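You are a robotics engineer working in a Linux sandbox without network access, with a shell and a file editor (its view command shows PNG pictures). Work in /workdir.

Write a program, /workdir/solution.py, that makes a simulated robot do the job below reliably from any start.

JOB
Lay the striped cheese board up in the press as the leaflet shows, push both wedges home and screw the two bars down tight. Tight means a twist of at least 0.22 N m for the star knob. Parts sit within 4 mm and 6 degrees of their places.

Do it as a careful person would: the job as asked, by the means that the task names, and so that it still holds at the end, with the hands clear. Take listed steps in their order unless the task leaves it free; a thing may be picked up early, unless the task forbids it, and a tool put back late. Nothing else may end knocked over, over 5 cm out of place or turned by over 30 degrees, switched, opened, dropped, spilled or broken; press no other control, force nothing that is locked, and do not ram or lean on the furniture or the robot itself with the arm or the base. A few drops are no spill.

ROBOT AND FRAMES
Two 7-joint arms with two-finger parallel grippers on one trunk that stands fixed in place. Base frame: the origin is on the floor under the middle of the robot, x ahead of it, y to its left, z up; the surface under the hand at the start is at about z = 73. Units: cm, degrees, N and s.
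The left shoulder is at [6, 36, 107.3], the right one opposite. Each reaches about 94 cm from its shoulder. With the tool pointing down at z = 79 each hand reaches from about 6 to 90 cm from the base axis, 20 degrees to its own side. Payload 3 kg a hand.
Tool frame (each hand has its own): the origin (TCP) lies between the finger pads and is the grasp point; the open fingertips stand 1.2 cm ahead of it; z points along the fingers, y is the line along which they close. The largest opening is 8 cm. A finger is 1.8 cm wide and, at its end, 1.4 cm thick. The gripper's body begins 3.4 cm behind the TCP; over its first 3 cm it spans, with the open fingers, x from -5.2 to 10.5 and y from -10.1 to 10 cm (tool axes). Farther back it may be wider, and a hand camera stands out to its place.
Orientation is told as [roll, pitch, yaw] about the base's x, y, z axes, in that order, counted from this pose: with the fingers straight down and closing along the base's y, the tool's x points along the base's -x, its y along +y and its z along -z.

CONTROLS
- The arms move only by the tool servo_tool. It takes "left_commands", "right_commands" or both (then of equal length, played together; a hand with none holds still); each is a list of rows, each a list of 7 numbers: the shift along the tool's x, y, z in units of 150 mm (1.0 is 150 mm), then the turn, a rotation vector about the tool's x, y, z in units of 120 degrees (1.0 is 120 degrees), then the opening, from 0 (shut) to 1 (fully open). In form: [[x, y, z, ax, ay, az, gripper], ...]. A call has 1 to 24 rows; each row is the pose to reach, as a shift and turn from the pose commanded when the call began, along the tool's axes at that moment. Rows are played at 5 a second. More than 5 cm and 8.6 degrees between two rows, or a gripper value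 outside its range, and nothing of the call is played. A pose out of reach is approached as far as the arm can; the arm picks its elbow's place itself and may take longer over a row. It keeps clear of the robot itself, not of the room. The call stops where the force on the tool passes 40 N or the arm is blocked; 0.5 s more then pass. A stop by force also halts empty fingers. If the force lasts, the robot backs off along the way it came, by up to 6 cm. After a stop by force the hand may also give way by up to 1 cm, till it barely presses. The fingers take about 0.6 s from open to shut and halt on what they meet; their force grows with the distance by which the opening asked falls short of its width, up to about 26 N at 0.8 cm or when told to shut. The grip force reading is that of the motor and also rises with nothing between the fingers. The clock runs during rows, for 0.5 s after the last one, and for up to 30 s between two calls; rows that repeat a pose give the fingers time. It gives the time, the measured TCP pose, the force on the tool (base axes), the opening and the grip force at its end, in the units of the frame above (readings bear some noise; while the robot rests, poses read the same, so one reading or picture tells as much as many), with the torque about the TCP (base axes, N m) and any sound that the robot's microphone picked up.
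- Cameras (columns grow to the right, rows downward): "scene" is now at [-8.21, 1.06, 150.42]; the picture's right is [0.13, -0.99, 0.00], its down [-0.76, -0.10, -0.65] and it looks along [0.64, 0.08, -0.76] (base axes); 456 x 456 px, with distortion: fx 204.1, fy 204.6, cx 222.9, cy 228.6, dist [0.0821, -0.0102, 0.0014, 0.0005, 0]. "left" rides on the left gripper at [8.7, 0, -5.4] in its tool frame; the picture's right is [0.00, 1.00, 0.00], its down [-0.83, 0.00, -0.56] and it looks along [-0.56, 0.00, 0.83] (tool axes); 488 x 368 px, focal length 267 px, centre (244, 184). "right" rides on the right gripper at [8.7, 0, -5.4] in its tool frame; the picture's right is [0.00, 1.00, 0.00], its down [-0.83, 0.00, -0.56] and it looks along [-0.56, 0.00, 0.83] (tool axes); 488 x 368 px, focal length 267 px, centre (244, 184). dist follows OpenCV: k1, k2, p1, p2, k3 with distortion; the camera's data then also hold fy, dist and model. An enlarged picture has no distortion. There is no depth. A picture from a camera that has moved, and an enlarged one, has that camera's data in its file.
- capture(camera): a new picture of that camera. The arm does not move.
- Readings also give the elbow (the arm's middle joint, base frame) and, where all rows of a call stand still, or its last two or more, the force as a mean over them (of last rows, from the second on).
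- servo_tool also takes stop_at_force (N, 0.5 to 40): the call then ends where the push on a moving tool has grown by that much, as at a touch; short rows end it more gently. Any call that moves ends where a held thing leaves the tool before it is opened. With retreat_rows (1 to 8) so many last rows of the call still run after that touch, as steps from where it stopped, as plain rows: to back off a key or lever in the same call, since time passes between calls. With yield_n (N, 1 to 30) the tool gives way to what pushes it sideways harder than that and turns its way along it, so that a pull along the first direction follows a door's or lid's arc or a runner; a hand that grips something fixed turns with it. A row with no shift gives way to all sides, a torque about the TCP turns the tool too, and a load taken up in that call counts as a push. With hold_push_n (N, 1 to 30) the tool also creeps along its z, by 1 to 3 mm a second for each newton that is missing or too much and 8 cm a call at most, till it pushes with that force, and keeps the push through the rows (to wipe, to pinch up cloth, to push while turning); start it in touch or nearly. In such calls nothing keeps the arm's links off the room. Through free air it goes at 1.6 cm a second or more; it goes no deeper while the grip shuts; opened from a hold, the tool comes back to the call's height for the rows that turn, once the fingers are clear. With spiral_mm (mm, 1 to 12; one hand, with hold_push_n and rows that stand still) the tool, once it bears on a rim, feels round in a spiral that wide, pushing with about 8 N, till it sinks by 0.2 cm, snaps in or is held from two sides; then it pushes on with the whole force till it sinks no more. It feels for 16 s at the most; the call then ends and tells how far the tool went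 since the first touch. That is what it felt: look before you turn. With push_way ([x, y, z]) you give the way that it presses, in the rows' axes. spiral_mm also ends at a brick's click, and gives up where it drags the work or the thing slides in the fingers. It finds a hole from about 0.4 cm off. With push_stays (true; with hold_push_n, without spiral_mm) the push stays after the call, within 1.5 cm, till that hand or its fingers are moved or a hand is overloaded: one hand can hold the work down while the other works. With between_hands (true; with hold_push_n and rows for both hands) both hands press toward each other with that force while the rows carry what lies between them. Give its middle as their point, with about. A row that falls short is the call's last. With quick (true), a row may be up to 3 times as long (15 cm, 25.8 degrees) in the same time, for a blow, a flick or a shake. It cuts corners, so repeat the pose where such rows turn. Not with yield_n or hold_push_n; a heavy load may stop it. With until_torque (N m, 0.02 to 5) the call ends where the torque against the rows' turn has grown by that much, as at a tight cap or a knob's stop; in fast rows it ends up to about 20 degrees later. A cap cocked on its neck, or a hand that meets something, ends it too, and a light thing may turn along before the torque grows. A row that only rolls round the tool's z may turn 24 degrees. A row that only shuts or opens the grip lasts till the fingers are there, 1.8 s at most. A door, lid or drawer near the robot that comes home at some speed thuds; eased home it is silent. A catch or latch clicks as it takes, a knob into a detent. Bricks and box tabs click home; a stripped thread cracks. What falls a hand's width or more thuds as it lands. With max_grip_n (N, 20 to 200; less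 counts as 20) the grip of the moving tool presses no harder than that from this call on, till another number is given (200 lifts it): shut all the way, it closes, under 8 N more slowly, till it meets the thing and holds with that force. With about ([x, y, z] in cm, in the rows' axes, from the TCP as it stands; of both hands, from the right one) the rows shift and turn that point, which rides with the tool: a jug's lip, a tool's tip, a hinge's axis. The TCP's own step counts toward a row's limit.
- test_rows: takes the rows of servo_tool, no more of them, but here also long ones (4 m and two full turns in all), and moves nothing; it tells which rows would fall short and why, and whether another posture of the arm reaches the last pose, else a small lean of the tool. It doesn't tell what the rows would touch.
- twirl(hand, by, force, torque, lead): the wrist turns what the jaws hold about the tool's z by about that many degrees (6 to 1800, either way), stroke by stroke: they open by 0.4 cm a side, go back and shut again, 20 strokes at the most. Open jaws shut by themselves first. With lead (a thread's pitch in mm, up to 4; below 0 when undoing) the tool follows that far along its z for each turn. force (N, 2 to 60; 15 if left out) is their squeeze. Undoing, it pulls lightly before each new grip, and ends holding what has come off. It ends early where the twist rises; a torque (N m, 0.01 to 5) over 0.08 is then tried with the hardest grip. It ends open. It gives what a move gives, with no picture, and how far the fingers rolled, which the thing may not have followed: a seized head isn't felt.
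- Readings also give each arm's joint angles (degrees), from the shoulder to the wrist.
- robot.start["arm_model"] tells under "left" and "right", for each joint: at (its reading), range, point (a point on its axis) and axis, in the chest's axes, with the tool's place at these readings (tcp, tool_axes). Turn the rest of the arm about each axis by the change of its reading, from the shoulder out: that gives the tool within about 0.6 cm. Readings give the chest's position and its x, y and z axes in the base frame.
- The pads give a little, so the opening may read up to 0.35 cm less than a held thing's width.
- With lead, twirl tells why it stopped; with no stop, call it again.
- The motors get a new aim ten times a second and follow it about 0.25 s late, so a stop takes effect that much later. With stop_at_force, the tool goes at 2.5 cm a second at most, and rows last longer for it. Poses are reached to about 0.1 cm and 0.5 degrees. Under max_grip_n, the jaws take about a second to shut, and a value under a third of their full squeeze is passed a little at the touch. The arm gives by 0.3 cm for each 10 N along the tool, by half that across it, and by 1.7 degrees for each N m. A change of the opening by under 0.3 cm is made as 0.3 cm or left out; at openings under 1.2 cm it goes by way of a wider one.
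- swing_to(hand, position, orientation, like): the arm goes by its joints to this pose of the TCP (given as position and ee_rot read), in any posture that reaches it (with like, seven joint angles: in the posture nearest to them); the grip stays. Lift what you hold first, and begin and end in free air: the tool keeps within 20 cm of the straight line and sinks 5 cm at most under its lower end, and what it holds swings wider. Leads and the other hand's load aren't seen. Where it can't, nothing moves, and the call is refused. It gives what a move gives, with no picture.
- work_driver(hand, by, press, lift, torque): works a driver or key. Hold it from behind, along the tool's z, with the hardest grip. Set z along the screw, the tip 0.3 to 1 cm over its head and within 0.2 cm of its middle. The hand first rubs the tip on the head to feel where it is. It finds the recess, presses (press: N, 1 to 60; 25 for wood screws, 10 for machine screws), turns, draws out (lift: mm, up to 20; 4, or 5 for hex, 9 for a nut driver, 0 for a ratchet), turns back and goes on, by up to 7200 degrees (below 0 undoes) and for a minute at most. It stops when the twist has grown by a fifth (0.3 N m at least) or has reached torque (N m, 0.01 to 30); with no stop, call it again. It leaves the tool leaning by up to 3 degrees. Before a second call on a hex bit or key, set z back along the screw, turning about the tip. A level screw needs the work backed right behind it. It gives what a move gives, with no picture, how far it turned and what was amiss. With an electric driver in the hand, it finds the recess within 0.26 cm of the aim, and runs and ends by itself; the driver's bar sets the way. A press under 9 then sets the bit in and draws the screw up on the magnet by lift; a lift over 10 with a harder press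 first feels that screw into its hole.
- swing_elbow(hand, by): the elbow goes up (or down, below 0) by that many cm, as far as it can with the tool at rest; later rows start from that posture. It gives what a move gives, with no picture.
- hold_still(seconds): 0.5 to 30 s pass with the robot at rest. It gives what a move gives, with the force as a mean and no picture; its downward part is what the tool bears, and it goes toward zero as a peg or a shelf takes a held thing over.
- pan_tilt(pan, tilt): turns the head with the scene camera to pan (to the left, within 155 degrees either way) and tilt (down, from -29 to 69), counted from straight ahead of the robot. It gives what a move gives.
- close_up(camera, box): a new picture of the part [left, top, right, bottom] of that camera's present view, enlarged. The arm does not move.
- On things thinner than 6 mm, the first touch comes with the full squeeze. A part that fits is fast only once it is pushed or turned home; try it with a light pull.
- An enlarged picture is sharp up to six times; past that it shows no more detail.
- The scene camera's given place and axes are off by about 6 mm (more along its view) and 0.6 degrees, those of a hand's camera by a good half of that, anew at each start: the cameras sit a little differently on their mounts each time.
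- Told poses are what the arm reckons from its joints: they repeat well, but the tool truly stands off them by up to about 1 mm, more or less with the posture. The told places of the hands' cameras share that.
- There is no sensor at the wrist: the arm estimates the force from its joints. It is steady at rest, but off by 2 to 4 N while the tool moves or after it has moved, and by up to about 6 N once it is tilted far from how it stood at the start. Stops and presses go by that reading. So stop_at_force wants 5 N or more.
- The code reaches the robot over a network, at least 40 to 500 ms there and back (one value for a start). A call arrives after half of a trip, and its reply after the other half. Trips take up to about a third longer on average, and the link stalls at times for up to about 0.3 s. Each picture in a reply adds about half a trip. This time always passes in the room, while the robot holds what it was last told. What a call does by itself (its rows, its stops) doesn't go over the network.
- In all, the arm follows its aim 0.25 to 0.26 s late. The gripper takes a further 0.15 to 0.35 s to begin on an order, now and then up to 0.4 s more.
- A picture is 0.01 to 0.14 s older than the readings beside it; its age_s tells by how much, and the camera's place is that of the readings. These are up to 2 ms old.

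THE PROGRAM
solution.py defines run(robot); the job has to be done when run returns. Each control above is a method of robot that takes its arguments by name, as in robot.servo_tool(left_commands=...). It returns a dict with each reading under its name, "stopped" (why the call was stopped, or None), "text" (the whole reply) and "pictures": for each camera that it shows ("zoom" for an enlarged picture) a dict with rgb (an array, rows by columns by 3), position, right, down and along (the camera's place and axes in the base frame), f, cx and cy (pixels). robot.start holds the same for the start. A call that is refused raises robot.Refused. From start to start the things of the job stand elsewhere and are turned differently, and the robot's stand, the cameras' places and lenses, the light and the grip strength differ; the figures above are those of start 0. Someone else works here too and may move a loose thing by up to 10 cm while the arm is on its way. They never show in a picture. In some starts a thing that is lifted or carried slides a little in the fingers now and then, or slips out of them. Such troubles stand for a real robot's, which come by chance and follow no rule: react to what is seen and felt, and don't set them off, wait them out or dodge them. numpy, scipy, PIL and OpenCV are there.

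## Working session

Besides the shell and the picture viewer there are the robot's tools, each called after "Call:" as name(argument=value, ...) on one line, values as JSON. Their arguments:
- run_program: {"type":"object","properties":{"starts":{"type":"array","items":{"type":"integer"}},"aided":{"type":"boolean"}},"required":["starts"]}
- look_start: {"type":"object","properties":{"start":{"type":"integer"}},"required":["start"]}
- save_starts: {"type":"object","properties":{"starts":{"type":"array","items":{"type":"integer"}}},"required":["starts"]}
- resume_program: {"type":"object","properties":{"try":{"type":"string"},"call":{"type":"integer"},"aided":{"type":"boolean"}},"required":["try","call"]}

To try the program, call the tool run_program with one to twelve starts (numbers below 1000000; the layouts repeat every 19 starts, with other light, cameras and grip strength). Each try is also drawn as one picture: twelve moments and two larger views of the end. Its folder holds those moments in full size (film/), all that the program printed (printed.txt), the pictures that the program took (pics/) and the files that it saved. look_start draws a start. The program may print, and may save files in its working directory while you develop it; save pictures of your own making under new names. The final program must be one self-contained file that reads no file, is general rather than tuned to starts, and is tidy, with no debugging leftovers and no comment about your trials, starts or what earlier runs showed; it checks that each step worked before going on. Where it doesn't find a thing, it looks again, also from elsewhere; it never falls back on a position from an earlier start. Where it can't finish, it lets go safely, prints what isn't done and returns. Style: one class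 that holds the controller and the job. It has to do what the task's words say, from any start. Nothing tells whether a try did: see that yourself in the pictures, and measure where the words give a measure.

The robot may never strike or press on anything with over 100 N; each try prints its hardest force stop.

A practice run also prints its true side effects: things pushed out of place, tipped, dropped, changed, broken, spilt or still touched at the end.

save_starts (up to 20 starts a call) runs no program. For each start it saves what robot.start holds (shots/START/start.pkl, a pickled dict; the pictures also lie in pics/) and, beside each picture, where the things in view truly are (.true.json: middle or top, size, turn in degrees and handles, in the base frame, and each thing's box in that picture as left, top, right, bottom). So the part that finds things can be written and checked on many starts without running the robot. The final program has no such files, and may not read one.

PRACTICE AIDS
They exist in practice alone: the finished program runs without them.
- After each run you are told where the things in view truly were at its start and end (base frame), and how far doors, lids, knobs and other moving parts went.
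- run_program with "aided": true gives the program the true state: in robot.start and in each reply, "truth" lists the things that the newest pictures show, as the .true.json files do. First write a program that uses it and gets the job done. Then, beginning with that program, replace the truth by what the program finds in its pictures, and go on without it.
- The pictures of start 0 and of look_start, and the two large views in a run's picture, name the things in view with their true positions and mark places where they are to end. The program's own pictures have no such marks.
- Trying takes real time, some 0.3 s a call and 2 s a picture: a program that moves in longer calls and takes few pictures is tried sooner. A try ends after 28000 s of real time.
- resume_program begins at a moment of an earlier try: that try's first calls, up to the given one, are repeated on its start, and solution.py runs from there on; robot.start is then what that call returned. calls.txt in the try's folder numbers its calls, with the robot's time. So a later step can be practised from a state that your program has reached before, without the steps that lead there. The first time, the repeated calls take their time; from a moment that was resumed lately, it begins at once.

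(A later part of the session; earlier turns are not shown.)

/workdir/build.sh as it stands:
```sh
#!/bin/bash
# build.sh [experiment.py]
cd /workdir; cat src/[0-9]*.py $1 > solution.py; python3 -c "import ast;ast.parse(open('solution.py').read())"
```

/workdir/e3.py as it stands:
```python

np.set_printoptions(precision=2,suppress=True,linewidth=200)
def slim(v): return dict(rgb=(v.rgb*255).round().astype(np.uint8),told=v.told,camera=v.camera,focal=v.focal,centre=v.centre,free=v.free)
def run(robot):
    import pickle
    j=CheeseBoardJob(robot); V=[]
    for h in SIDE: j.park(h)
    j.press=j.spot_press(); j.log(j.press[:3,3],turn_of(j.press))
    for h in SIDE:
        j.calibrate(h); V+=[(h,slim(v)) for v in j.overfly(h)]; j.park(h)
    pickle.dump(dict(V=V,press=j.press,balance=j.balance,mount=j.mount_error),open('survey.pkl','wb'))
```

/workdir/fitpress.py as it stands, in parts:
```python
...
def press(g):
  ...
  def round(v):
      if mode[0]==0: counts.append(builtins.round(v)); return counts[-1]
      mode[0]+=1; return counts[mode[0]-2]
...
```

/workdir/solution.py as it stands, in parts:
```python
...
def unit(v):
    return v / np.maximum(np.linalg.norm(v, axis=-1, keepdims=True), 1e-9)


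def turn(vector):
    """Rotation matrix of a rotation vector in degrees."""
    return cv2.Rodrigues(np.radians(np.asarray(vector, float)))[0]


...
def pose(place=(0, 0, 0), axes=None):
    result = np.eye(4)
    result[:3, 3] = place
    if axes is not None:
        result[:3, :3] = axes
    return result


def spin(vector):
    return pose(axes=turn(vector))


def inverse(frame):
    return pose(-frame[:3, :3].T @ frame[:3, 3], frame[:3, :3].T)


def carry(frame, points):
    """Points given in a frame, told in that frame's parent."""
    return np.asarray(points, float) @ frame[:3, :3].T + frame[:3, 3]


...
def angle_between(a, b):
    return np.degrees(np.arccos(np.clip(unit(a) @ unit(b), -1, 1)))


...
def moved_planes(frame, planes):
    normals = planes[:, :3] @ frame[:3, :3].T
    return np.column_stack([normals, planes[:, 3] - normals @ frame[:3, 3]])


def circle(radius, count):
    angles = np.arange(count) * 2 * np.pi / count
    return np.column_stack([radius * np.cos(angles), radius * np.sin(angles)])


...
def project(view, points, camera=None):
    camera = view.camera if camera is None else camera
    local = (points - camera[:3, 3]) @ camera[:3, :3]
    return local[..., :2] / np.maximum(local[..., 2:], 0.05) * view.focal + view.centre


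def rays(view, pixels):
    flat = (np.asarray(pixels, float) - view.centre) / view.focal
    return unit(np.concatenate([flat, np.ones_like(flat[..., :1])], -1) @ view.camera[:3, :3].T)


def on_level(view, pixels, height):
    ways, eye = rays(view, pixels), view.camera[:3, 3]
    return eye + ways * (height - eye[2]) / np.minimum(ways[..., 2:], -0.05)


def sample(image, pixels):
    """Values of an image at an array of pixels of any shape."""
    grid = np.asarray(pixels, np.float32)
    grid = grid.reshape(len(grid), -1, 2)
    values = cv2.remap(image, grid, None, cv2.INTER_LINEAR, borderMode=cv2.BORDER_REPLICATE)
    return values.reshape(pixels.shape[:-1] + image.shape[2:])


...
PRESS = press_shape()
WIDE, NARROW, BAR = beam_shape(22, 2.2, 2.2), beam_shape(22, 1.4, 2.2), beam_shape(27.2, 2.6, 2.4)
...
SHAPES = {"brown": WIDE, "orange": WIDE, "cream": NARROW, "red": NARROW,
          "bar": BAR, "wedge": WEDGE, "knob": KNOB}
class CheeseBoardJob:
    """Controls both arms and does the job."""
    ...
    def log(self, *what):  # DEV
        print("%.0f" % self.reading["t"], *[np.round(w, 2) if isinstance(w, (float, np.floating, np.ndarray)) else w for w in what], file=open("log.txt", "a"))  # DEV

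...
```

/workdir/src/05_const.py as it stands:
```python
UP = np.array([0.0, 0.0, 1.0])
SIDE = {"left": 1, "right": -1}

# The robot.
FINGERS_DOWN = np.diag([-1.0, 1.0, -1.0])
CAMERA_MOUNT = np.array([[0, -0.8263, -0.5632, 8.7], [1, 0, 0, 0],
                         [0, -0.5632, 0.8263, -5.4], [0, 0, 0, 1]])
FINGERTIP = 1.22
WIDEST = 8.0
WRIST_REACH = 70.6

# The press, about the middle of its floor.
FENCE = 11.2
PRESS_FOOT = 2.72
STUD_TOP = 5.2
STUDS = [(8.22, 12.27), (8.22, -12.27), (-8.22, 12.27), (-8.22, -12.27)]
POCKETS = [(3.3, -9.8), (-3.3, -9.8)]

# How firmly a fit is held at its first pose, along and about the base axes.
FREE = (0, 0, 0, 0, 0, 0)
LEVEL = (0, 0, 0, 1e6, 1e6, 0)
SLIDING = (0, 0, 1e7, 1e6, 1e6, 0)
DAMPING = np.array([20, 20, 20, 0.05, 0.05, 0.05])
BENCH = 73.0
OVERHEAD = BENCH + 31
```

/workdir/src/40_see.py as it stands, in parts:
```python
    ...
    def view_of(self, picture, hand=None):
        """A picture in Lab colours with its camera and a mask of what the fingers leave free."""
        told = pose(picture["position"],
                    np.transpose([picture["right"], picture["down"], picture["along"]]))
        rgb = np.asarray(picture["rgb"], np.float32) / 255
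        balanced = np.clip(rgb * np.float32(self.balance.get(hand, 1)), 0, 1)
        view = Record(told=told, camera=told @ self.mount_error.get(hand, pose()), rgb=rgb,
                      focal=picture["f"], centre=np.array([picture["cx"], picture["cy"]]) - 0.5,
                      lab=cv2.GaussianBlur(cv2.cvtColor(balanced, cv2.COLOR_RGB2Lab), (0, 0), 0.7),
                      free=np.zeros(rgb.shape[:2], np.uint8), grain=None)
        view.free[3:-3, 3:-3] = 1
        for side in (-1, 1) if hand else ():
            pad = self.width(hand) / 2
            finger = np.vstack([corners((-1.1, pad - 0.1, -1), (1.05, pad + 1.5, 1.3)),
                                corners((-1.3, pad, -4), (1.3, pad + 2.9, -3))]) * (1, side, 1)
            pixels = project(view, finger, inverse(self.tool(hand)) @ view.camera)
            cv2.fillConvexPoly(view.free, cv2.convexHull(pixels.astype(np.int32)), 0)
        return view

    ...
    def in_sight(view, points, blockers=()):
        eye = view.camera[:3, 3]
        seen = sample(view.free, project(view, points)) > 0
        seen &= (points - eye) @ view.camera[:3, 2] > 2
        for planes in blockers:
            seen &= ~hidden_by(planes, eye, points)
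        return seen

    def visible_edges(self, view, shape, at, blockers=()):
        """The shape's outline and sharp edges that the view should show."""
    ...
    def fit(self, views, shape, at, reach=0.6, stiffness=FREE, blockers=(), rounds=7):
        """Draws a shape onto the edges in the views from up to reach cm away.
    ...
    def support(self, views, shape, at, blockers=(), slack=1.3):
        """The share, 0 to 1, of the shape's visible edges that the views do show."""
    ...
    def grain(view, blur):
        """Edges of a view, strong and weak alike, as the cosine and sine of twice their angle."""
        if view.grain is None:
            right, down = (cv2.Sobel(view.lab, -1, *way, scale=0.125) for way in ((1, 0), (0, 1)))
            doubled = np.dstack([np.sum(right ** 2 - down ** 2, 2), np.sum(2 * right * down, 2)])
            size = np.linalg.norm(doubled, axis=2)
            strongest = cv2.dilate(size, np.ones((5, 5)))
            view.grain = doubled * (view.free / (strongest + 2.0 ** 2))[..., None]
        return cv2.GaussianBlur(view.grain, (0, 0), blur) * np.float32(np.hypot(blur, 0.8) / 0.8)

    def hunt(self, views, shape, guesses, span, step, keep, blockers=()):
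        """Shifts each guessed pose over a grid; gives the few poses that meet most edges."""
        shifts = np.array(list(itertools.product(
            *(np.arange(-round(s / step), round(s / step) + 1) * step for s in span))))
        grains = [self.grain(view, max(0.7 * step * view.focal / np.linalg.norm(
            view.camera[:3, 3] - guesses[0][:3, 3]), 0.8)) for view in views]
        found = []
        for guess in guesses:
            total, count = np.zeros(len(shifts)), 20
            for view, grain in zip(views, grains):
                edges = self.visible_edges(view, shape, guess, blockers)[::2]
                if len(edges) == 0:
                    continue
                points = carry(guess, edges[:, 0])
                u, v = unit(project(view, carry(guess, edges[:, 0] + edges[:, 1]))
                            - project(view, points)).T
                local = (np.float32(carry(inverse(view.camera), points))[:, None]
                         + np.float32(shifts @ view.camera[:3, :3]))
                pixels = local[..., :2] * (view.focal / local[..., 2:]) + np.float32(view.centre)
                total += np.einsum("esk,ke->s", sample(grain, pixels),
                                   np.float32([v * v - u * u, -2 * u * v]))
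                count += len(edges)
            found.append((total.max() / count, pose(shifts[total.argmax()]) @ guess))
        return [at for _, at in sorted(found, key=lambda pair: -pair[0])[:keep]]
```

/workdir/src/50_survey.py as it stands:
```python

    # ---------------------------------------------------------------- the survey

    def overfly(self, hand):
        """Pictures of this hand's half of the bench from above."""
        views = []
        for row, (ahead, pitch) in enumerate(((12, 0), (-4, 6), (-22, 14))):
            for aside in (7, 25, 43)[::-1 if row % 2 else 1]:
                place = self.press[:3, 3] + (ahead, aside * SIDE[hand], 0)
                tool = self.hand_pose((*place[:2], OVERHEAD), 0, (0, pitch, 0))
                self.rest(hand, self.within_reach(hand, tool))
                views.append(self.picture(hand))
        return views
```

```bash
cd /workdir
cat >> src/50_survey.py <<'E'

    def solids(self, parts=()):
        """The convex pieces of the press and of some parts, which may hide other things."""
        things = [(PRESS, self.press)] + [(part.shape, part.at) for part in parts]
        return [moved_planes(at, planes) for shape, at in things
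                for planes in shape.solids[:4] + shape.solids[12:]]

    def best_views(self, views, points, count):
        """The views that show the points best."""
        def merit(view):
            return (self.in_sight(view, points).mean()
                    / np.linalg.norm(view.camera[:3, 3] - points.mean(0)))
        return [view for view in sorted(views, key=merit, reverse=True)[:count] if merit(view) > 0]

    def lines_in(self, view):
        """Straight edges in a view that are long enough to belong to a strip or bar."""
        lines = []
        for channel in (2.5 * view.lab[..., 0], 3 * view.lab[..., 1] + 2 * view.lab[..., 2] + 20):
            found = cv2.createLineSegmentDetector().detect(np.uint8(np.clip(channel, 0, 255)))[0]
            for ends in [] if found is None else found.reshape(-1, 2, 2):
                points = on_level(view, ends, self.press[2, 3] - 1)
                length = np.linalg.norm(points[1] - points[0])
                if (6 < length < 32 and rays(view, ends)[:, 2].max() < -0.5
                        and self.in_sight(view, points.mean(0)[None])[0]):
                    lines.append(Record(view=view, ends=ends, length=length))
        return lines

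    def lift_line(self, line, views):
        """The heights at which the other views show the same edge; its two ends in space."""
        levels = self.press[2, 3] + np.arange(-3.2, 8, 0.25)
        pairs = np.array([(a, b) for a in levels for b in levels if abs(a - b) < line.length / 3])
        ends = [on_level(line.view, line.ends[k], pairs[:, k:k + 1]) for k in (0, 1)]
        along = np.linspace(0.05, 0.95, 7)[:, None]
        points = ends[0][:, None] * (1 - along) + ends[1][:, None] * along

        def sides(view, pixels):
            across = unit(pixels[:, -1] - pixels[:, 0])[:, None, ::-1] * (1, -1)
            return across, [sample(view.lab, pixels + k * across) * (0.3, 1, 1) for k in (-3, 3)]

        own = sides(line.view, project(line.view, points[:1]))[1]
        total, count = 0, 5
        for view in self.best_views([v for v in views if v is not line.view], points[0], 5):
            pixels = project(view, points)
            across, colours = sides(view, pixels)
            u, v = across[..., 0], across[..., 1]
            grain = sample(self.grain(view, 1.2), pixels)
            unlike = np.min([np.linalg.norm(a - b, axis=2) for a, b in zip(own, colours)], 0)
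            total += np.sum((grain[..., 0] * (u * u - v * v) + grain[..., 1] * 2 * u * v)
                            / (1 + (unlike / 9) ** 2), 1)
            count += sample(view.free, pixels).sum(1)
        score = total / count - 0.01 * (pairs.mean(1) - levels[0])
        return np.array(ends)[:, score.argmax()] if score.max() > 0.25 else None

    def face_colours(self, views, shape, at, blockers=()):
        """Lab colours sampled, in all views, on the face of a part that looks up."""
        axis = np.abs(at[2, :3]).argmax()
        spots = np.array(list(itertools.product(np.linspace(-0.8, 0.8, 9), (-0.4, 0.4), (-0.4, 0.4))))
        spots[:, axis] = 1.04 * np.sign(at[2, axis])
        points = carry(at, np.unique(spots, axis=0) * shape.half)
        return np.vstack([sample(view.lab, project(view, points))[
            self.in_sight(view, points, blockers)] for view in views])

    def colour_fit(self, views, kind, at, blockers=()):
        """How well, 0 to 1, the upper face has the colour of that kind of part."""
        lab = self.face_colours(views, SHAPES[kind], at, blockers)
        if len(lab) == 0:
            return 0
        lightness = lab[:, :1] + 16
        tint = np.hstack([np.log(lightness), lab[:, 1:] / lightness]) - TINTS[kind]
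        spread = 0.07 + 0.2 * np.linalg.norm(TINTS[kind][1:])
        return np.mean(1 / (1 + np.sum((tint / (0.5, spread, spread)) ** 2, 1) ** 2))

    def judged(self, views, kind, at, blockers=()):
        """A part's record, with a score from its edges, its ends and its colour."""
        shape = SHAPES[kind]
        score = self.support(views, shape, at, blockers)
        if kind in BEAMS:
            ends = [Record(solids=shape.solids,
                           edges=shape.edges[shape.edges[:, 0, 0] * way > shape.half[0] - 0.01])
                    for way in (-1, 1)]
            seen = [self.support(views, end, at, blockers) for end in ends
                    if sum(len(self.visible_edges(v, end, at, blockers)) for v in views) > 6]
            score = 0.65 * score + 0.35 * min(seen, default=0.3)
        score *= 0.4 + 0.6 * self.colour_fit(views, kind, at, blockers)
        return Record(kind=kind, shape=shape, at=at, score=score, placed=False, failures=0)

    def beam_along(self, ends, views, kinds, blockers):
        """The strip or bar that best explains a line in space as one of its upper edges."""
        along = unit(ends[1] - ends[0])
        across = unit(np.cross(UP, along))
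        frame = pose(ends.mean(0), np.column_stack([along, across, np.cross(along, across)]))
        views = self.best_views(views, carry(frame, [(x, 0, 0) for x in range(-12, 13, 4)]), 5)
        found = []
        for side in (-1, 1):
            def guess(kind, quarter, roll=0):
                half = np.abs(turn((quarter, 0, 0)) @ SHAPES[kind].half)
                return (frame @ spin((roll, 0, 0))
                        @ pose((0, side * half[1], -half[2]), turn((quarter, 0, 0))))

            for kind in kinds:
                if not views or self.colour_fit(views, kind, guess(kind, 0), blockers) < 0.2:
                    continue
                shape = SHAPES[kind]
                slide = max(shape.half[0] - np.linalg.norm(ends[1] - ends[0]) / 2, 0) + 1
                guesses = [guess(kind, quarter, roll) for roll in (0, -25, 25)
                           for quarter in ((0,) if shape is WIDE else (0, 90))]
                for at in self.hunt(views, shape, guesses, (slide, 0, 0), 0.25, 2, blockers, frame):
                    found.append(self.judged(views, kind, at, blockers))
        found = [self.judged(views, p.kind, self.fit(views, p.shape, p.at, 0.5, FREE, blockers),
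                             blockers) for p in sorted(found, key=lambda p: -p.score)[:3]
                 if p.score > 0.15]
        return max(found, key=lambda part: part.score, default=None)

    @staticmethod
    def covers(view, points, pixels, margin):
        """Whether all the pixels lie within the outline of the points."""
        outline = cv2.convexHull(np.float32(project(view, points)))
        return all(cv2.pointPolygonTest(outline, (float(u), float(v)), True) > -margin
                   for u, v in pixels)

    @staticmethod
    def clash(one, other):
        """Whether two finds claim the same space."""
        spine = np.linspace(-0.8, 0.8, 9)[:, None] * (one.shape.half[0], 0, 0)
        inside = np.abs(carry(inverse(other.at) @ one.at, spine)) < other.shape.half + 0.2
        return inside.all(1).any()

    def find_beams(self, views, kinds, known):
        """All strips and bars of those kinds that the views show, besides the known parts."""
        found, tried = [], []
        for line in sorted((line for view in views for line in self.lines_in(view)),
                           key=lambda line: -min(line.length, 44 - line.length)):
            sure = known + [part for part in found if part.score > 0.6]
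            if any(self.covers(line.view, carry(p.at, p.shape.points), line.ends, 3) for p in sure):
                continue
            if sum(self.covers(line.view, ends, line.ends, 2.5) for ends in tried) > 1:
                continue
            ends = self.lift_line(line, views)
            if ends is None:
                continue
            tried.append(ends + (ends - ends[::-1]) * 0.1)
            near = [p for p in sure if np.linalg.norm(p.at[:3, 3] - ends.mean(0)) < 13]
            part = self.beam_along(ends, views, kinds, self.solids(near))
            if part and part.score > 0.42 and not self.inside_press(part):
                found.append(part)
        return self.without_doubles(found, known)

    def inside_press(self, part):
        """Whether a find lies where the press's own wood is."""
        return any((planes @ part.at[:, 3] < 0.1).all() for planes in self.solids())

    def without_doubles(self, found, known):
        kept = []
        for part in sorted(found, key=lambda part: -part.score):
            if not any(self.clash(part, other) for other in known + kept):
                kept.append(part)
        return kept
E
cat >> src/05_const.py <<'E'

# The leaflet's order of the strips, from the plain rail to the pockets.
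PATTERN = ["brown", "cream", "red", "cream", "orange", "brown",
           "orange", "cream", "red", "cream", "brown"]
BEAMS = ("brown", "orange", "cream", "red", "bar")

# Upper faces in balanced light: log of the lightness L + 16, and a and b as shares of it.
TINTS = {"brown": (3.85, 0.17, 0.08), "orange": (4.3, 0.28, 0.48), "cream": (4.6, 0.0, 0.18),
         "red": (4.0, 0.62, 0.36), "bar": (4.45, 0.1, 0.26), "wedge": (4.1, 0.15, 0.4),
         "knob": (3.6, 0.02, -0.08)}
E
python3 - <<'E'
p='/workdir/src/40_see.py'; s=open(p).read()
s=s.replace('''keep, blockers=()):
        """Shifts each''','''keep, blockers=(), frame=None):
        """Shifts each''').replace('''for s in span))))
''','''for s in span))))
        if frame is not None:
            shifts = shifts @ frame[:3, :3].T
''')
s=s.replace('''grain=None)''','''grains={})''')
a=s.index("        if view.grain is None:"); b=s.index("    def hunt")
s=s[:a]+'''        blur = 1.4 ** round(np.log(blur) / np.log(1.4))
        if not view.grains:
            right, down = (cv2.Sobel(view.lab, -1, *way, scale=0.125) for way in ((1, 0), (0, 1)))
            doubled = np.dstack([np.sum(right ** 2 - down ** 2, 2), np.sum(2 * right * down, 2)])
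            strongest = cv2.dilate(np.linalg.norm(doubled, axis=2), np.ones((5, 5)))
            view.grains[0] = doubled * (view.free / (strongest + 2.0 ** 2))[..., None]
        if blur not in view.grains:
            view.grains[blur] = (cv2.GaussianBlur(view.grains[0], (0, 0), blur)
                                 * np.float32(np.hypot(blur, 0.8) / 0.8))
        return view.grains[blur]

'''+s[b:]
open(p,'w').write(s)
E
cat > off.py <<'E'
import glob,pickle,json,sys,time,os
os.environ['OPENBLAS_NUM_THREADS']='1'
exec(compile(''.join(open(f).read() for f in sorted(glob.glob('/workdir/src/[0-8]*.py'))),'/workdir/solution.py','exec'))
np.set_printoptions(precision=2,suppress=True,linewidth=200)
class Fake:
    def __init__(s,n): s.start=pickle.load(open(f'/workdir/shots/{n%19}/start.pkl','rb'))
    def capture(s,camera): return s.start
def unslim(j,h,d):
    T=d['told']; v=j.view_of(dict(rgb=d['rgb'],position=T[:3,3],right=T[:3,0],down=T[:3,1],along=T[:3,2],f=d['focal'],cx=d['centre'][0]+.5,cy=d['centre'][1]+.5),h); v.free=d['free']; return v
def load(run):
    n=int(run.split('start')[1]); d=pickle.load(open(run+'/survey.pkl','rb')); j=CheeseBoardJob(Fake(n)); j.log=lambda *a:None
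    j.press,j.balance,j.mount_error=d['press'],d['balance'],d['mount']
    return j,[unslim(j,h,v) for h,v in d['V']],truth(n)
def truth(n):
    seen={}
    for c in ['scene','left','right']:
        for t in json.load(open(f'/workdir/shots/{n%19}/pics/000_{c}.true.json'))['things']:
            w=t['name'].split(); t['kind']=w[0] if 'strip' in w else w[-1]; seen[tuple(t['centre'])]=t
    return list(seen.values())
def draw(j,v,parts,sc=1):
    im=cv2.resize(np.uint8(v.rgb[...,::-1]*255),None,fx=sc,fy=sc,interpolation=cv2.INTER_CUBIC)
    for p in parts:
        e=j.visible_edges(v,p.shape,p.at)
        for u in project(v,carry(p.at,e[:,0])): cv2.circle(im,tuple((((u+.5)*sc-.5)*8).astype(int)),7,(255,255,0),-1,cv2.LINE_AA,3)
    return im
def sheet(ims,cols):
    ims=ims+[ims[0]*0]*(-len(ims)%cols); cv2.imwrite('/workdir/m.png',np.vstack([np.hstack(ims[i:i+cols]) for i in range(0,len(ims),cols)]))
def tint(j,V,p):
    lab=j.face_colours(j.best_views(V,carry(p.at,p.shape.points),5),p.shape,p.at); l=lab[:,:1]+16; return np.median(np.hstack([np.log(l),lab[:,1:]/l]),0)
def compare(j,V,F,T,kinds):
    T=[t for t in T if t['kind'] in kinds]; used=set(); good=[]
    for p in F:
        c=[(np.linalg.norm(p.at[:3,3]-t['centre']),i) for i,t in enumerate(T) if t['kind']==p.kind]; e,i=min(c)
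        if e<.4: used.add(i); good.append(p)
        else: print('  EXTRA',p.kind,p.at[:3,3],p.at[:3,0],'%.2f e=%.2f'%(p.score,e))
        if e<.4 and p.shape is not WIDE and abs(angle_between(p.at[:3,2]*(np.sign(p.at[2,2]) if p.kind in BEAMS else 1),UP)-T[i]['tilt'])>6: print('  TILT',p.kind,p.at[:3,3],p.at[:3,2],T[i]['tilt'])
    for i,t in enumerate(T):
        if i not in used: print('  MISSED',t['kind'],t['centre'],t['tilt'])
    print('  ',' '.join('%s %.2f %s'%(k,min(p.score for p in good if p.kind==k),np.mean([tint(j,V,p) for p in good if p.kind==k],0)) for k in kinds if any(p.kind==k for p in good)))
E
cat > t2.py <<'E'
from off import *
for run in sys.argv[1:]:
    j,V,T=load(run); t=time.time(); F=j.find_beams(V,BEAMS,[]); print(run,len(F),'%.0fs'%(time.time()-t)); compare(j,V,F,T,BEAMS)
E
./build.sh; python3 t2.py runs/011*
```

```text
runs/011_start0 13 78s
  TILT cream [ 43.52 -16.93  74.19] [-0.13 -0.    0.99] 0
  EXTRA cream [ 49.57 -20.69  75.36] [0.02 0.99 0.16] 0.52 e=7.30
  MISSED bar [49.2, -23.3, 75.4] 0
   brown 0.55 [3.91 0.14 0.14] orange 0.61 [4.31 0.26 0.46] cream 0.48 [ 4.65 -0.    0.1 ] red 0.66 [4.11 0.58 0.38] bar 0.75 [4.4  0.08 0.23]
runs/011_start13 14 42s
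  TILT bar [43.23 12.56 74.28] [-0.13 -0.    0.99] 0
  EXTRA cream [45.24 17.53 77.16] [ 0.04  0.98 -0.17] 0.51 e=3.63
   brown 0.62 [3.77 0.12 0.11] orange 0.70 [4.17 0.26 0.45] cream 0.68 [4.55 0.   0.13] red 0.78 [3.95 0.59 0.36] bar 0.64 [4.42 0.05 0.21]
runs/011_start2 15 70s
  EXTRA bar [ 47.53 -17.69  72.92] [ 0.   -1.   -0.01] 0.47 e=17.19
  EXTRA bar [47.29 28.46 72.36] [ 0.01  1.   -0.04] 0.42 e=6.85
   brown 0.58 [4.01 0.12 0.16] orange 0.59 [4.37 0.21 0.43] cream 0.56 [ 4.68 -0.01  0.08] red 0.69 [4.16 0.54 0.35] bar 0.61 [4.54 0.03 0.2 ]
```

```bash
cd /workdir && ls && ls src runs && wc -l src/*.py && cat build.sh
```

```text
base.py
build.sh
dump.py
e1.py
e2.py
e3.py
fitpress.py
m.png
mont.py
off.py
pics
runs
shots
solution.py
src
start0
t1.py
t2.py
tri.py
runs:
002_start0
003_start0
004_start3
005_start3
006_start3
007_start3
008_start3
009_start3
010_start3
011_start0
011_start13
011_start2

src:
00_head.py
05_const.py
10_geom.py
20_shapes.py
30_motion.py
40_see.py
45_press.py
50_survey.py
89_dev.py
   14 src/00_head.py
   35 src/05_const.py
  137 src/10_geom.py
   46 src/20_shapes.py
  104 src/30_motion.py
  156 src/40_see.py
   89 src/45_press.py
  170 src/50_survey.py
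    3 src/89_dev.py
  754 total
#!/bin/bash
# build.sh [experiment.py]
cd /workdir; cat src/[0-9]*.py $1 > solution.py; python3 -c "import ast;ast.parse(open('solution.py').read())"
```

```bash
cd /workdir && cat src/00_head.py src/05_const.py src/10_geom.py src/20_shapes.py src/30_motion.py
```

```text
"""Lays up the striped cheese board in its press, wedges it and screws the two bars down.

Lengths are in cm, angles in degrees, poses are 4 x 4 matrices in the base frame. Parts are
found by fitting their drawn edges to the pictures of the hand cameras, which are first
calibrated on the press itself.
"""
import itertools
from types import SimpleNamespace as Record

import cv2
import numpy as np
from scipy.spatial import ConvexHull
from scipy.spatial.transform import Rotation

UP = np.array([0.0, 0.0, 1.0])
SIDE = {"left": 1, "right": -1}

# The robot.
FINGERS_DOWN = np.diag([-1.0, 1.0, -1.0])
CAMERA_MOUNT = np.array([[0, -0.8263, -0.5632, 8.7], [1, 0, 0, 0],
                         [0, -0.5632, 0.8263, -5.4], [0, 0, 0, 1]])
FINGERTIP = 1.22
WIDEST = 8.0
WRIST_REACH = 70.6

# The press, about the middle of its floor.
FENCE = 11.2
PRESS_FOOT = 2.72
STUD_TOP = 5.2
STUDS = [(8.22, 12.27), (8.22, -12.27), (-8.22, 12.27), (-8.22, -12.27)]
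POCKETS = [(3.3, -9.8), (-3.3, -9.8)]

# How firmly a fit is held at its first pose, along and about the base axes.
FREE = (0, 0, 0, 0, 0, 0)
LEVEL = (0, 0, 0, 1e6, 1e6, 0)
SLIDING = (0, 0, 1e7, 1e6, 1e6, 0)
DAMPING = np.array([20, 20, 20, 0.05, 0.05, 0.05])
BENCH = 73.0
OVERHEAD = BENCH + 31

# The leaflet's order of the strips, from the plain rail to the pockets.
PATTERN = ["brown", "cream", "red", "cream", "orange", "brown",
           "orange", "cream", "red", "cream", "brown"]
BEAMS = ("brown", "orange", "cream", "red", "bar")

# Upper faces in balanced light: log of the lightness L + 16, and a and b as shares of it.
TINTS = {"brown": (3.85, 0.17, 0.08), "orange": (4.3, 0.28, 0.48), "cream": (4.6, 0.0, 0.18),
         "red": (4.0, 0.62, 0.36), "bar": (4.45, 0.1, 0.26), "wedge": (4.1, 0.15, 0.4),
         "knob": (3.6, 0.02, -0.08)}

def unit(v):
    return v / np.maximum(np.linalg.norm(v, axis=-1, keepdims=True), 1e-9)


def turn(vector):
    """Rotation matrix of a rotation vector in degrees."""
    return cv2.Rodrigues(np.radians(np.asarray(vector, float)))[0]


def turn_of(matrix):
    """Rotation vector, in degrees, of a rotation matrix or pose."""
    return Rotation.from_matrix(matrix[:3, :3]).as_rotvec(degrees=True)


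def pose(place=(0, 0, 0), axes=None):
    result = np.eye(4)
    result[:3, 3] = place
    if axes is not None:
        result[:3, :3] = axes
    return result


def spin(vector):
    return pose(axes=turn(vector))


def inverse(frame):
    return pose(-frame[:3, :3].T @ frame[:3, 3], frame[:3, :3].T)


def carry(frame, points):
    """Points given in a frame, told in that frame's parent."""
    return np.asarray(points, float) @ frame[:3, :3].T + frame[:3, 3]


def raised(frame, height):
    return pose(UP * height) @ frame


def angle_between(a, b):
    return np.degrees(np.arccos(np.clip(unit(a) @ unit(b), -1, 1)))


def bearing(v):
    return np.degrees(np.arctan2(v[1], v[0]))


def wrap(angle, period=360):
    return (angle + period / 2) % period - period / 2


def corners(low, high):
    return np.array(list(itertools.product(*zip(low, high))), float)


def planes_of(points):
    """Faces (outward normal, offset) of the convex hull of some points."""
    return np.unique(ConvexHull(points).equations.round(5), axis=0)


def moved_planes(frame, planes):
    normals = planes[:, :3] @ frame[:3, :3].T
    return np.column_stack([normals, planes[:, 3] - normals @ frame[:3, 3]])


def circle(radius, count):
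    angles = np.arange(count) * 2 * np.pi / count
    return np.column_stack([radius * np.cos(angles), radius * np.sin(angles)])


def prism(outline, low, high, axes=(0, 1, 2), spacing=1.0):
    """An anticlockwise outline drawn out from low to high along the last of the axes.

    Each edge sample holds its point, half its extent and the normals of its two faces.
    """
    ends = [np.column_stack([outline, np.full(len(outline), z)]) for z in (low, high)]
    sides = unit(np.cross(np.roll(ends[0], -1, 0) - ends[0], UP))
    edges = []
    for i, side in enumerate(sides):
        j = (i + 1) % len(sides)
        for a, b, other in ((ends[0][i], ends[0][j], -UP), (ends[1][i], ends[1][j], UP),
                            (ends[0][i], ends[1][i], sides[i - 1])):
            length = np.linalg.norm(b - a)
            count = int(max(round(length / spacing), min(4, round(length / 0.45)), 1))
            edges += [(a + (b - a) * (k + 0.5) / count, (b - a) / count / 2, side, other)
                      for k in range(count)]
    order = np.argsort(axes)
    points = np.vstack(ends)[:, order]
    return Record(edges=np.array(edges)[..., order], solids=[planes_of(points)], points=points)


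def block(low, high, spacing=1.0):
    outline = [(low[0], low[1]), (high[0], low[1]), (high[0], high[1]), (low[0], high[1])]
    return prism(outline, low[2], high[2], spacing=spacing)


def joined(shapes):
    return Record(edges=np.vstack([s.edges for s in shapes]),
                  solids=[solid for s in shapes for solid in s.solids],
                  points=np.vstack([s.points for s in shapes]))


def hidden_by(planes, eye, points):
    """Which of the points a convex solid hides from the eye."""
    at_eye = planes[:, :3] @ eye + planes[:, 3] + 0.03
    slope = points @ planes[:, :3].T + planes[:, 3] + 0.03 - at_eye
    slope[np.abs(slope) < 1e-9] = 1e-9
    crossing = -at_eye / slope
    enter = np.where(slope < 0, crossing, 0).max(1)
    leave = np.where(slope > 0, crossing, 1).min(1)
    return np.maximum(enter, 0) < np.minimum(leave, 1)


def project(view, points, camera=None):
    camera = view.camera if camera is None else camera
    local = (points - camera[:3, 3]) @ camera[:3, :3]
    return local[..., :2] / np.maximum(local[..., 2:], 0.05) * view.focal + view.centre


def rays(view, pixels):
    flat = (np.asarray(pixels, float) - view.centre) / view.focal
    return unit(np.concatenate([flat, np.ones_like(flat[..., :1])], -1) @ view.camera[:3, :3].T)


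def on_level(view, pixels, height):
    ways, eye = rays(view, pixels), view.camera[:3, 3]
    return eye + ways * (height - eye[2]) / np.minimum(ways[..., 2:], -0.05)


def sample(image, pixels):
    """Values of an image at an array of pixels of any shape."""
    grid = np.asarray(pixels, np.float32)
    grid = grid.reshape(len(grid), -1, 2)
    values = cv2.remap(image, grid, None, cv2.INTER_LINEAR, borderMode=cv2.BORDER_REPLICATE)
    return values.reshape(pixels.shape[:-1] + image.shape[2:])


def press_shape():
    """The press about the middle of its floor: strips lie along x, the pockets are at -y."""
    shapes = [prism([(-13.68, 0), (-10.74, 0), (-11.05, 1.95), (-13.68, 1.95)],
                    -12.45, 12.45, (1, 2, 0)),
              block((-12.45, FENCE, 0), (12.45, 13.67, 1.9)),
              block((11.14, -10.74, 0), (12.45, FENCE, 1.05)),
              block((-12.45, -10.74, 0), (-11.14, FENCE, 1.05))]
    shapes += [block((x - 0.22, -11.05, 0), (x + 0.22, -10, 1.85)) for x in (-5.4, -1.2, 1.2, 5.4)]
    shapes += [prism(circle(0.39, 12) + stud, 1.9, STUD_TOP - 0.07) for stud in STUDS]
    press = joined(shapes)
    x, y, z = np.abs(press.edges[:, 0].T)
    press.edges = press.edges[(z > 0.05) | ((x < 12) & (y < 13))]
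    press.solids.append(planes_of(corners((-12.45, -13.68, -PRESS_FOOT), (12.45, 13.67, 0))))
    return press


def beam_shape(length, width, height):
    half = np.array([length, width, height]) / 2
    return Record(**vars(block(-half, half, 1.3)), half=half)


def wedge_shape():
    """The wedge stands on its thin end; its sloped face looks along +x."""
    side = [(-1.55, -2.07), (0.92, -2.07), (1.55, 2.3), (-1.55, 2.3)]
    wedge = prism(side, -1.8, 1.8, (0, 2, 1), spacing=0.55)
    wedge.points = np.vstack([wedge.points, corners((-1.33, -1.58, -2.3), (0.7, 1.58, -2.3))])
    return Record(**vars(wedge), half=np.array([1.55, 1.8, 2.3]))


def knob_shape():
    """The knob stands on its hub, with a lobe along x."""
    star = circle(1, 36) * (1.75 + 0.13 * np.cos(np.arange(36) * np.pi / 3))[:, None]
    head = prism(star, 0.0, 1.03, spacing=2)
    head.solids = prism(circle(1.6, 12), 0.0, 1.03).solids
    head.edges = head.edges[np.abs(head.edges[:, 1, 2]) < 0.01]
    knob = joined([head, prism(circle(0.9, 12), -1.15, 0.0)])
    return Record(**vars(knob), half=np.array([1.85, 1.7, 1.15]))


PRESS = press_shape()
WIDE, NARROW, BAR = beam_shape(22, 2.2, 2.2), beam_shape(22, 1.4, 2.2), beam_shape(27.2, 2.6, 2.4)
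WEDGE, KNOB = wedge_shape(), knob_shape()
SHAPES = {"brown": WIDE, "orange": WIDE, "cream": NARROW, "red": NARROW,
          "bar": BAR, "wedge": WEDGE, "knob": KNOB}


class CheeseBoardJob:
    """Controls both arms and does the job."""

    def __init__(self, robot):
        self.robot = robot
        self.reading = robot.start
        self.opening = {hand: min(robot.start[hand + "_gripper_width"], WIDEST) for hand in SIDE}
        chest = pose(robot.start["chest position"], np.transpose(robot.start["chest axes"]))
        self.shoulder = {hand: carry(chest, (6, 36 * side, 0)) for hand, side in SIDE.items()}
        self.whole_picture = {hand: robot.capture(camera=hand)["pictures"][hand] for hand in SIDE}
        self.mount_error = {}
        self.balance = {}

    # ---------------------------------------------------------------- moving

    def tool(self, hand):
        axes = Rotation.from_euler("xyz", self.reading[hand + "_ee_rot"], degrees=True)
        return pose(self.reading[hand + "_position"], axes.as_matrix() @ FINGERS_DOWN)

    def width(self, hand):
        return self.reading[hand + "_gripper_width"]

    def force(self, hand):
        return np.array(self.reading[hand + "_force"])

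    @staticmethod
    def hand_pose(place, yaw, lean=(0, 0, 0)):
        """Fingers down, turned by yaw, then leant by a level rotation vector."""
        return pose(place, turn(lean) @ turn(UP * yaw) @ FINGERS_DOWN)

    def heading(self, hand, tool):
        """A pose's yaw, unwound as the last joint has to take it, its lean and that joint."""
        lean = unit(np.cross(-UP, tool[:3, 2])) * angle_between(-UP, tool[:3, 2])
        yaw = bearing(-turn(-lean) @ tool[:3, 0])
        outward = bearing(tool[:3, 3] - 20.7 * tool[:3, 2] - self.shoulder[hand])
        joint = wrap(SIDE[hand] * (yaw - outward) + 45) - 45
        return outward + SIDE[hand] * joint, lean, joint

    def spare_reach(self, hand, tool):
        """How much farther the arm could stretch at a pose; below 0 it cannot take it."""
        flange = tool[:3, 3] - 20.7 * tool[:3, 2] - self.shoulder[hand]
        along = flange @ tool[:3, 2]
        stretch = np.hypot(along, np.linalg.norm(flange - along * tool[:3, 2]) - 8.8)
        spare_turn = 148 - abs(self.heading(hand, tool)[2] + 45)
        return min(WRIST_REACH - stretch, stretch - 23, spare_turn)

    def line(self, hand, start, goal, step=4.0):
        """Poses from start to goal, a row apart."""
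        (yaw_a, lean_a, _), (yaw_b, lean_b, _) = (self.heading(hand, p) for p in (start, goal))
        shift = goal[:3, 3] - start[:3, 3]
        swing = abs(yaw_b - yaw_a) + np.linalg.norm(lean_b - lean_a)
        count = int(max(np.linalg.norm(shift) / step, swing / min(8.0, 6 * step))) + 1
        return [self.hand_pose(start[:3, 3] + shift * k, yaw_a + (yaw_b - yaw_a) * k,
                               lean_a + (lean_b - lean_a) * k)
                for k in np.arange(1, count + 1) / count]

    def play(self, hand, poses, **options):
        """Runs through the poses; False if the robot stopped on the way."""
        for first in range(0, len(poses), 24):
            back = inverse(self.tool(hand))
            steps = [back @ goal for goal in poses[first:first + 24]]
            if np.linalg.norm(steps[0][:3, 3]) > 4.9 or np.linalg.norm(turn_of(steps[0])) > 8.5:
                if not self.move(hand, poses[first], 2.0, **options):
                    return False
                back = inverse(self.tool(hand))
                steps = [back @ goal for goal in poses[first:first + 24]]
            rows = [np.r_[s[:3, 3] / 15, turn_of(s) / 120, self.opening[hand] / WIDEST].tolist()
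                    for s in steps]
            self.reading = self.robot.servo_tool(**{hand + "_commands": rows}, **options)
            if self.reading["stopped"]:
                return False
        return True

    def move(self, hand, goal, step=4.0, **options):
        return self.play(hand, self.line(hand, self.tool(hand), goal, step), **options)

    def settle(self, hand, goal):
        """Goes to a pose in free air and takes out what error is left."""
        for _ in range(3):
            error = inverse(self.tool(hand)) @ goal
            if np.linalg.norm(error[:3, 3]) < 0.04 and np.linalg.norm(turn_of(error)) < 0.18:
                break
            self.move(hand, goal, 1.5)

    def jaws(self, hand, opening, **options):
        self.opening[hand] = float(np.clip(opening, 0, WIDEST))
        self.play(hand, [self.tool(hand)] * 3, **options)

    def rest(self, hand, goal):
        """Goes to a pose in free air and waits for the picture to stand still."""
        return self.play(hand, self.line(hand, self.tool(hand), goal) + [goal])

    def within_reach(self, hand, tool):
        """The pose, drawn toward the shoulder as far as it has to be."""
        inward = pose(unit((self.shoulder[hand] - tool[:3, 3]) * (1, 1, 0)))
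        for _ in range(40):
            if self.spare_reach(hand, tool) > 1:
                break
            tool = inward @ tool
        return tool

    def park(self, hand):
        self.rest(hand, self.hand_pose((40, 50 * SIDE[hand], OVERHEAD), 0))
```

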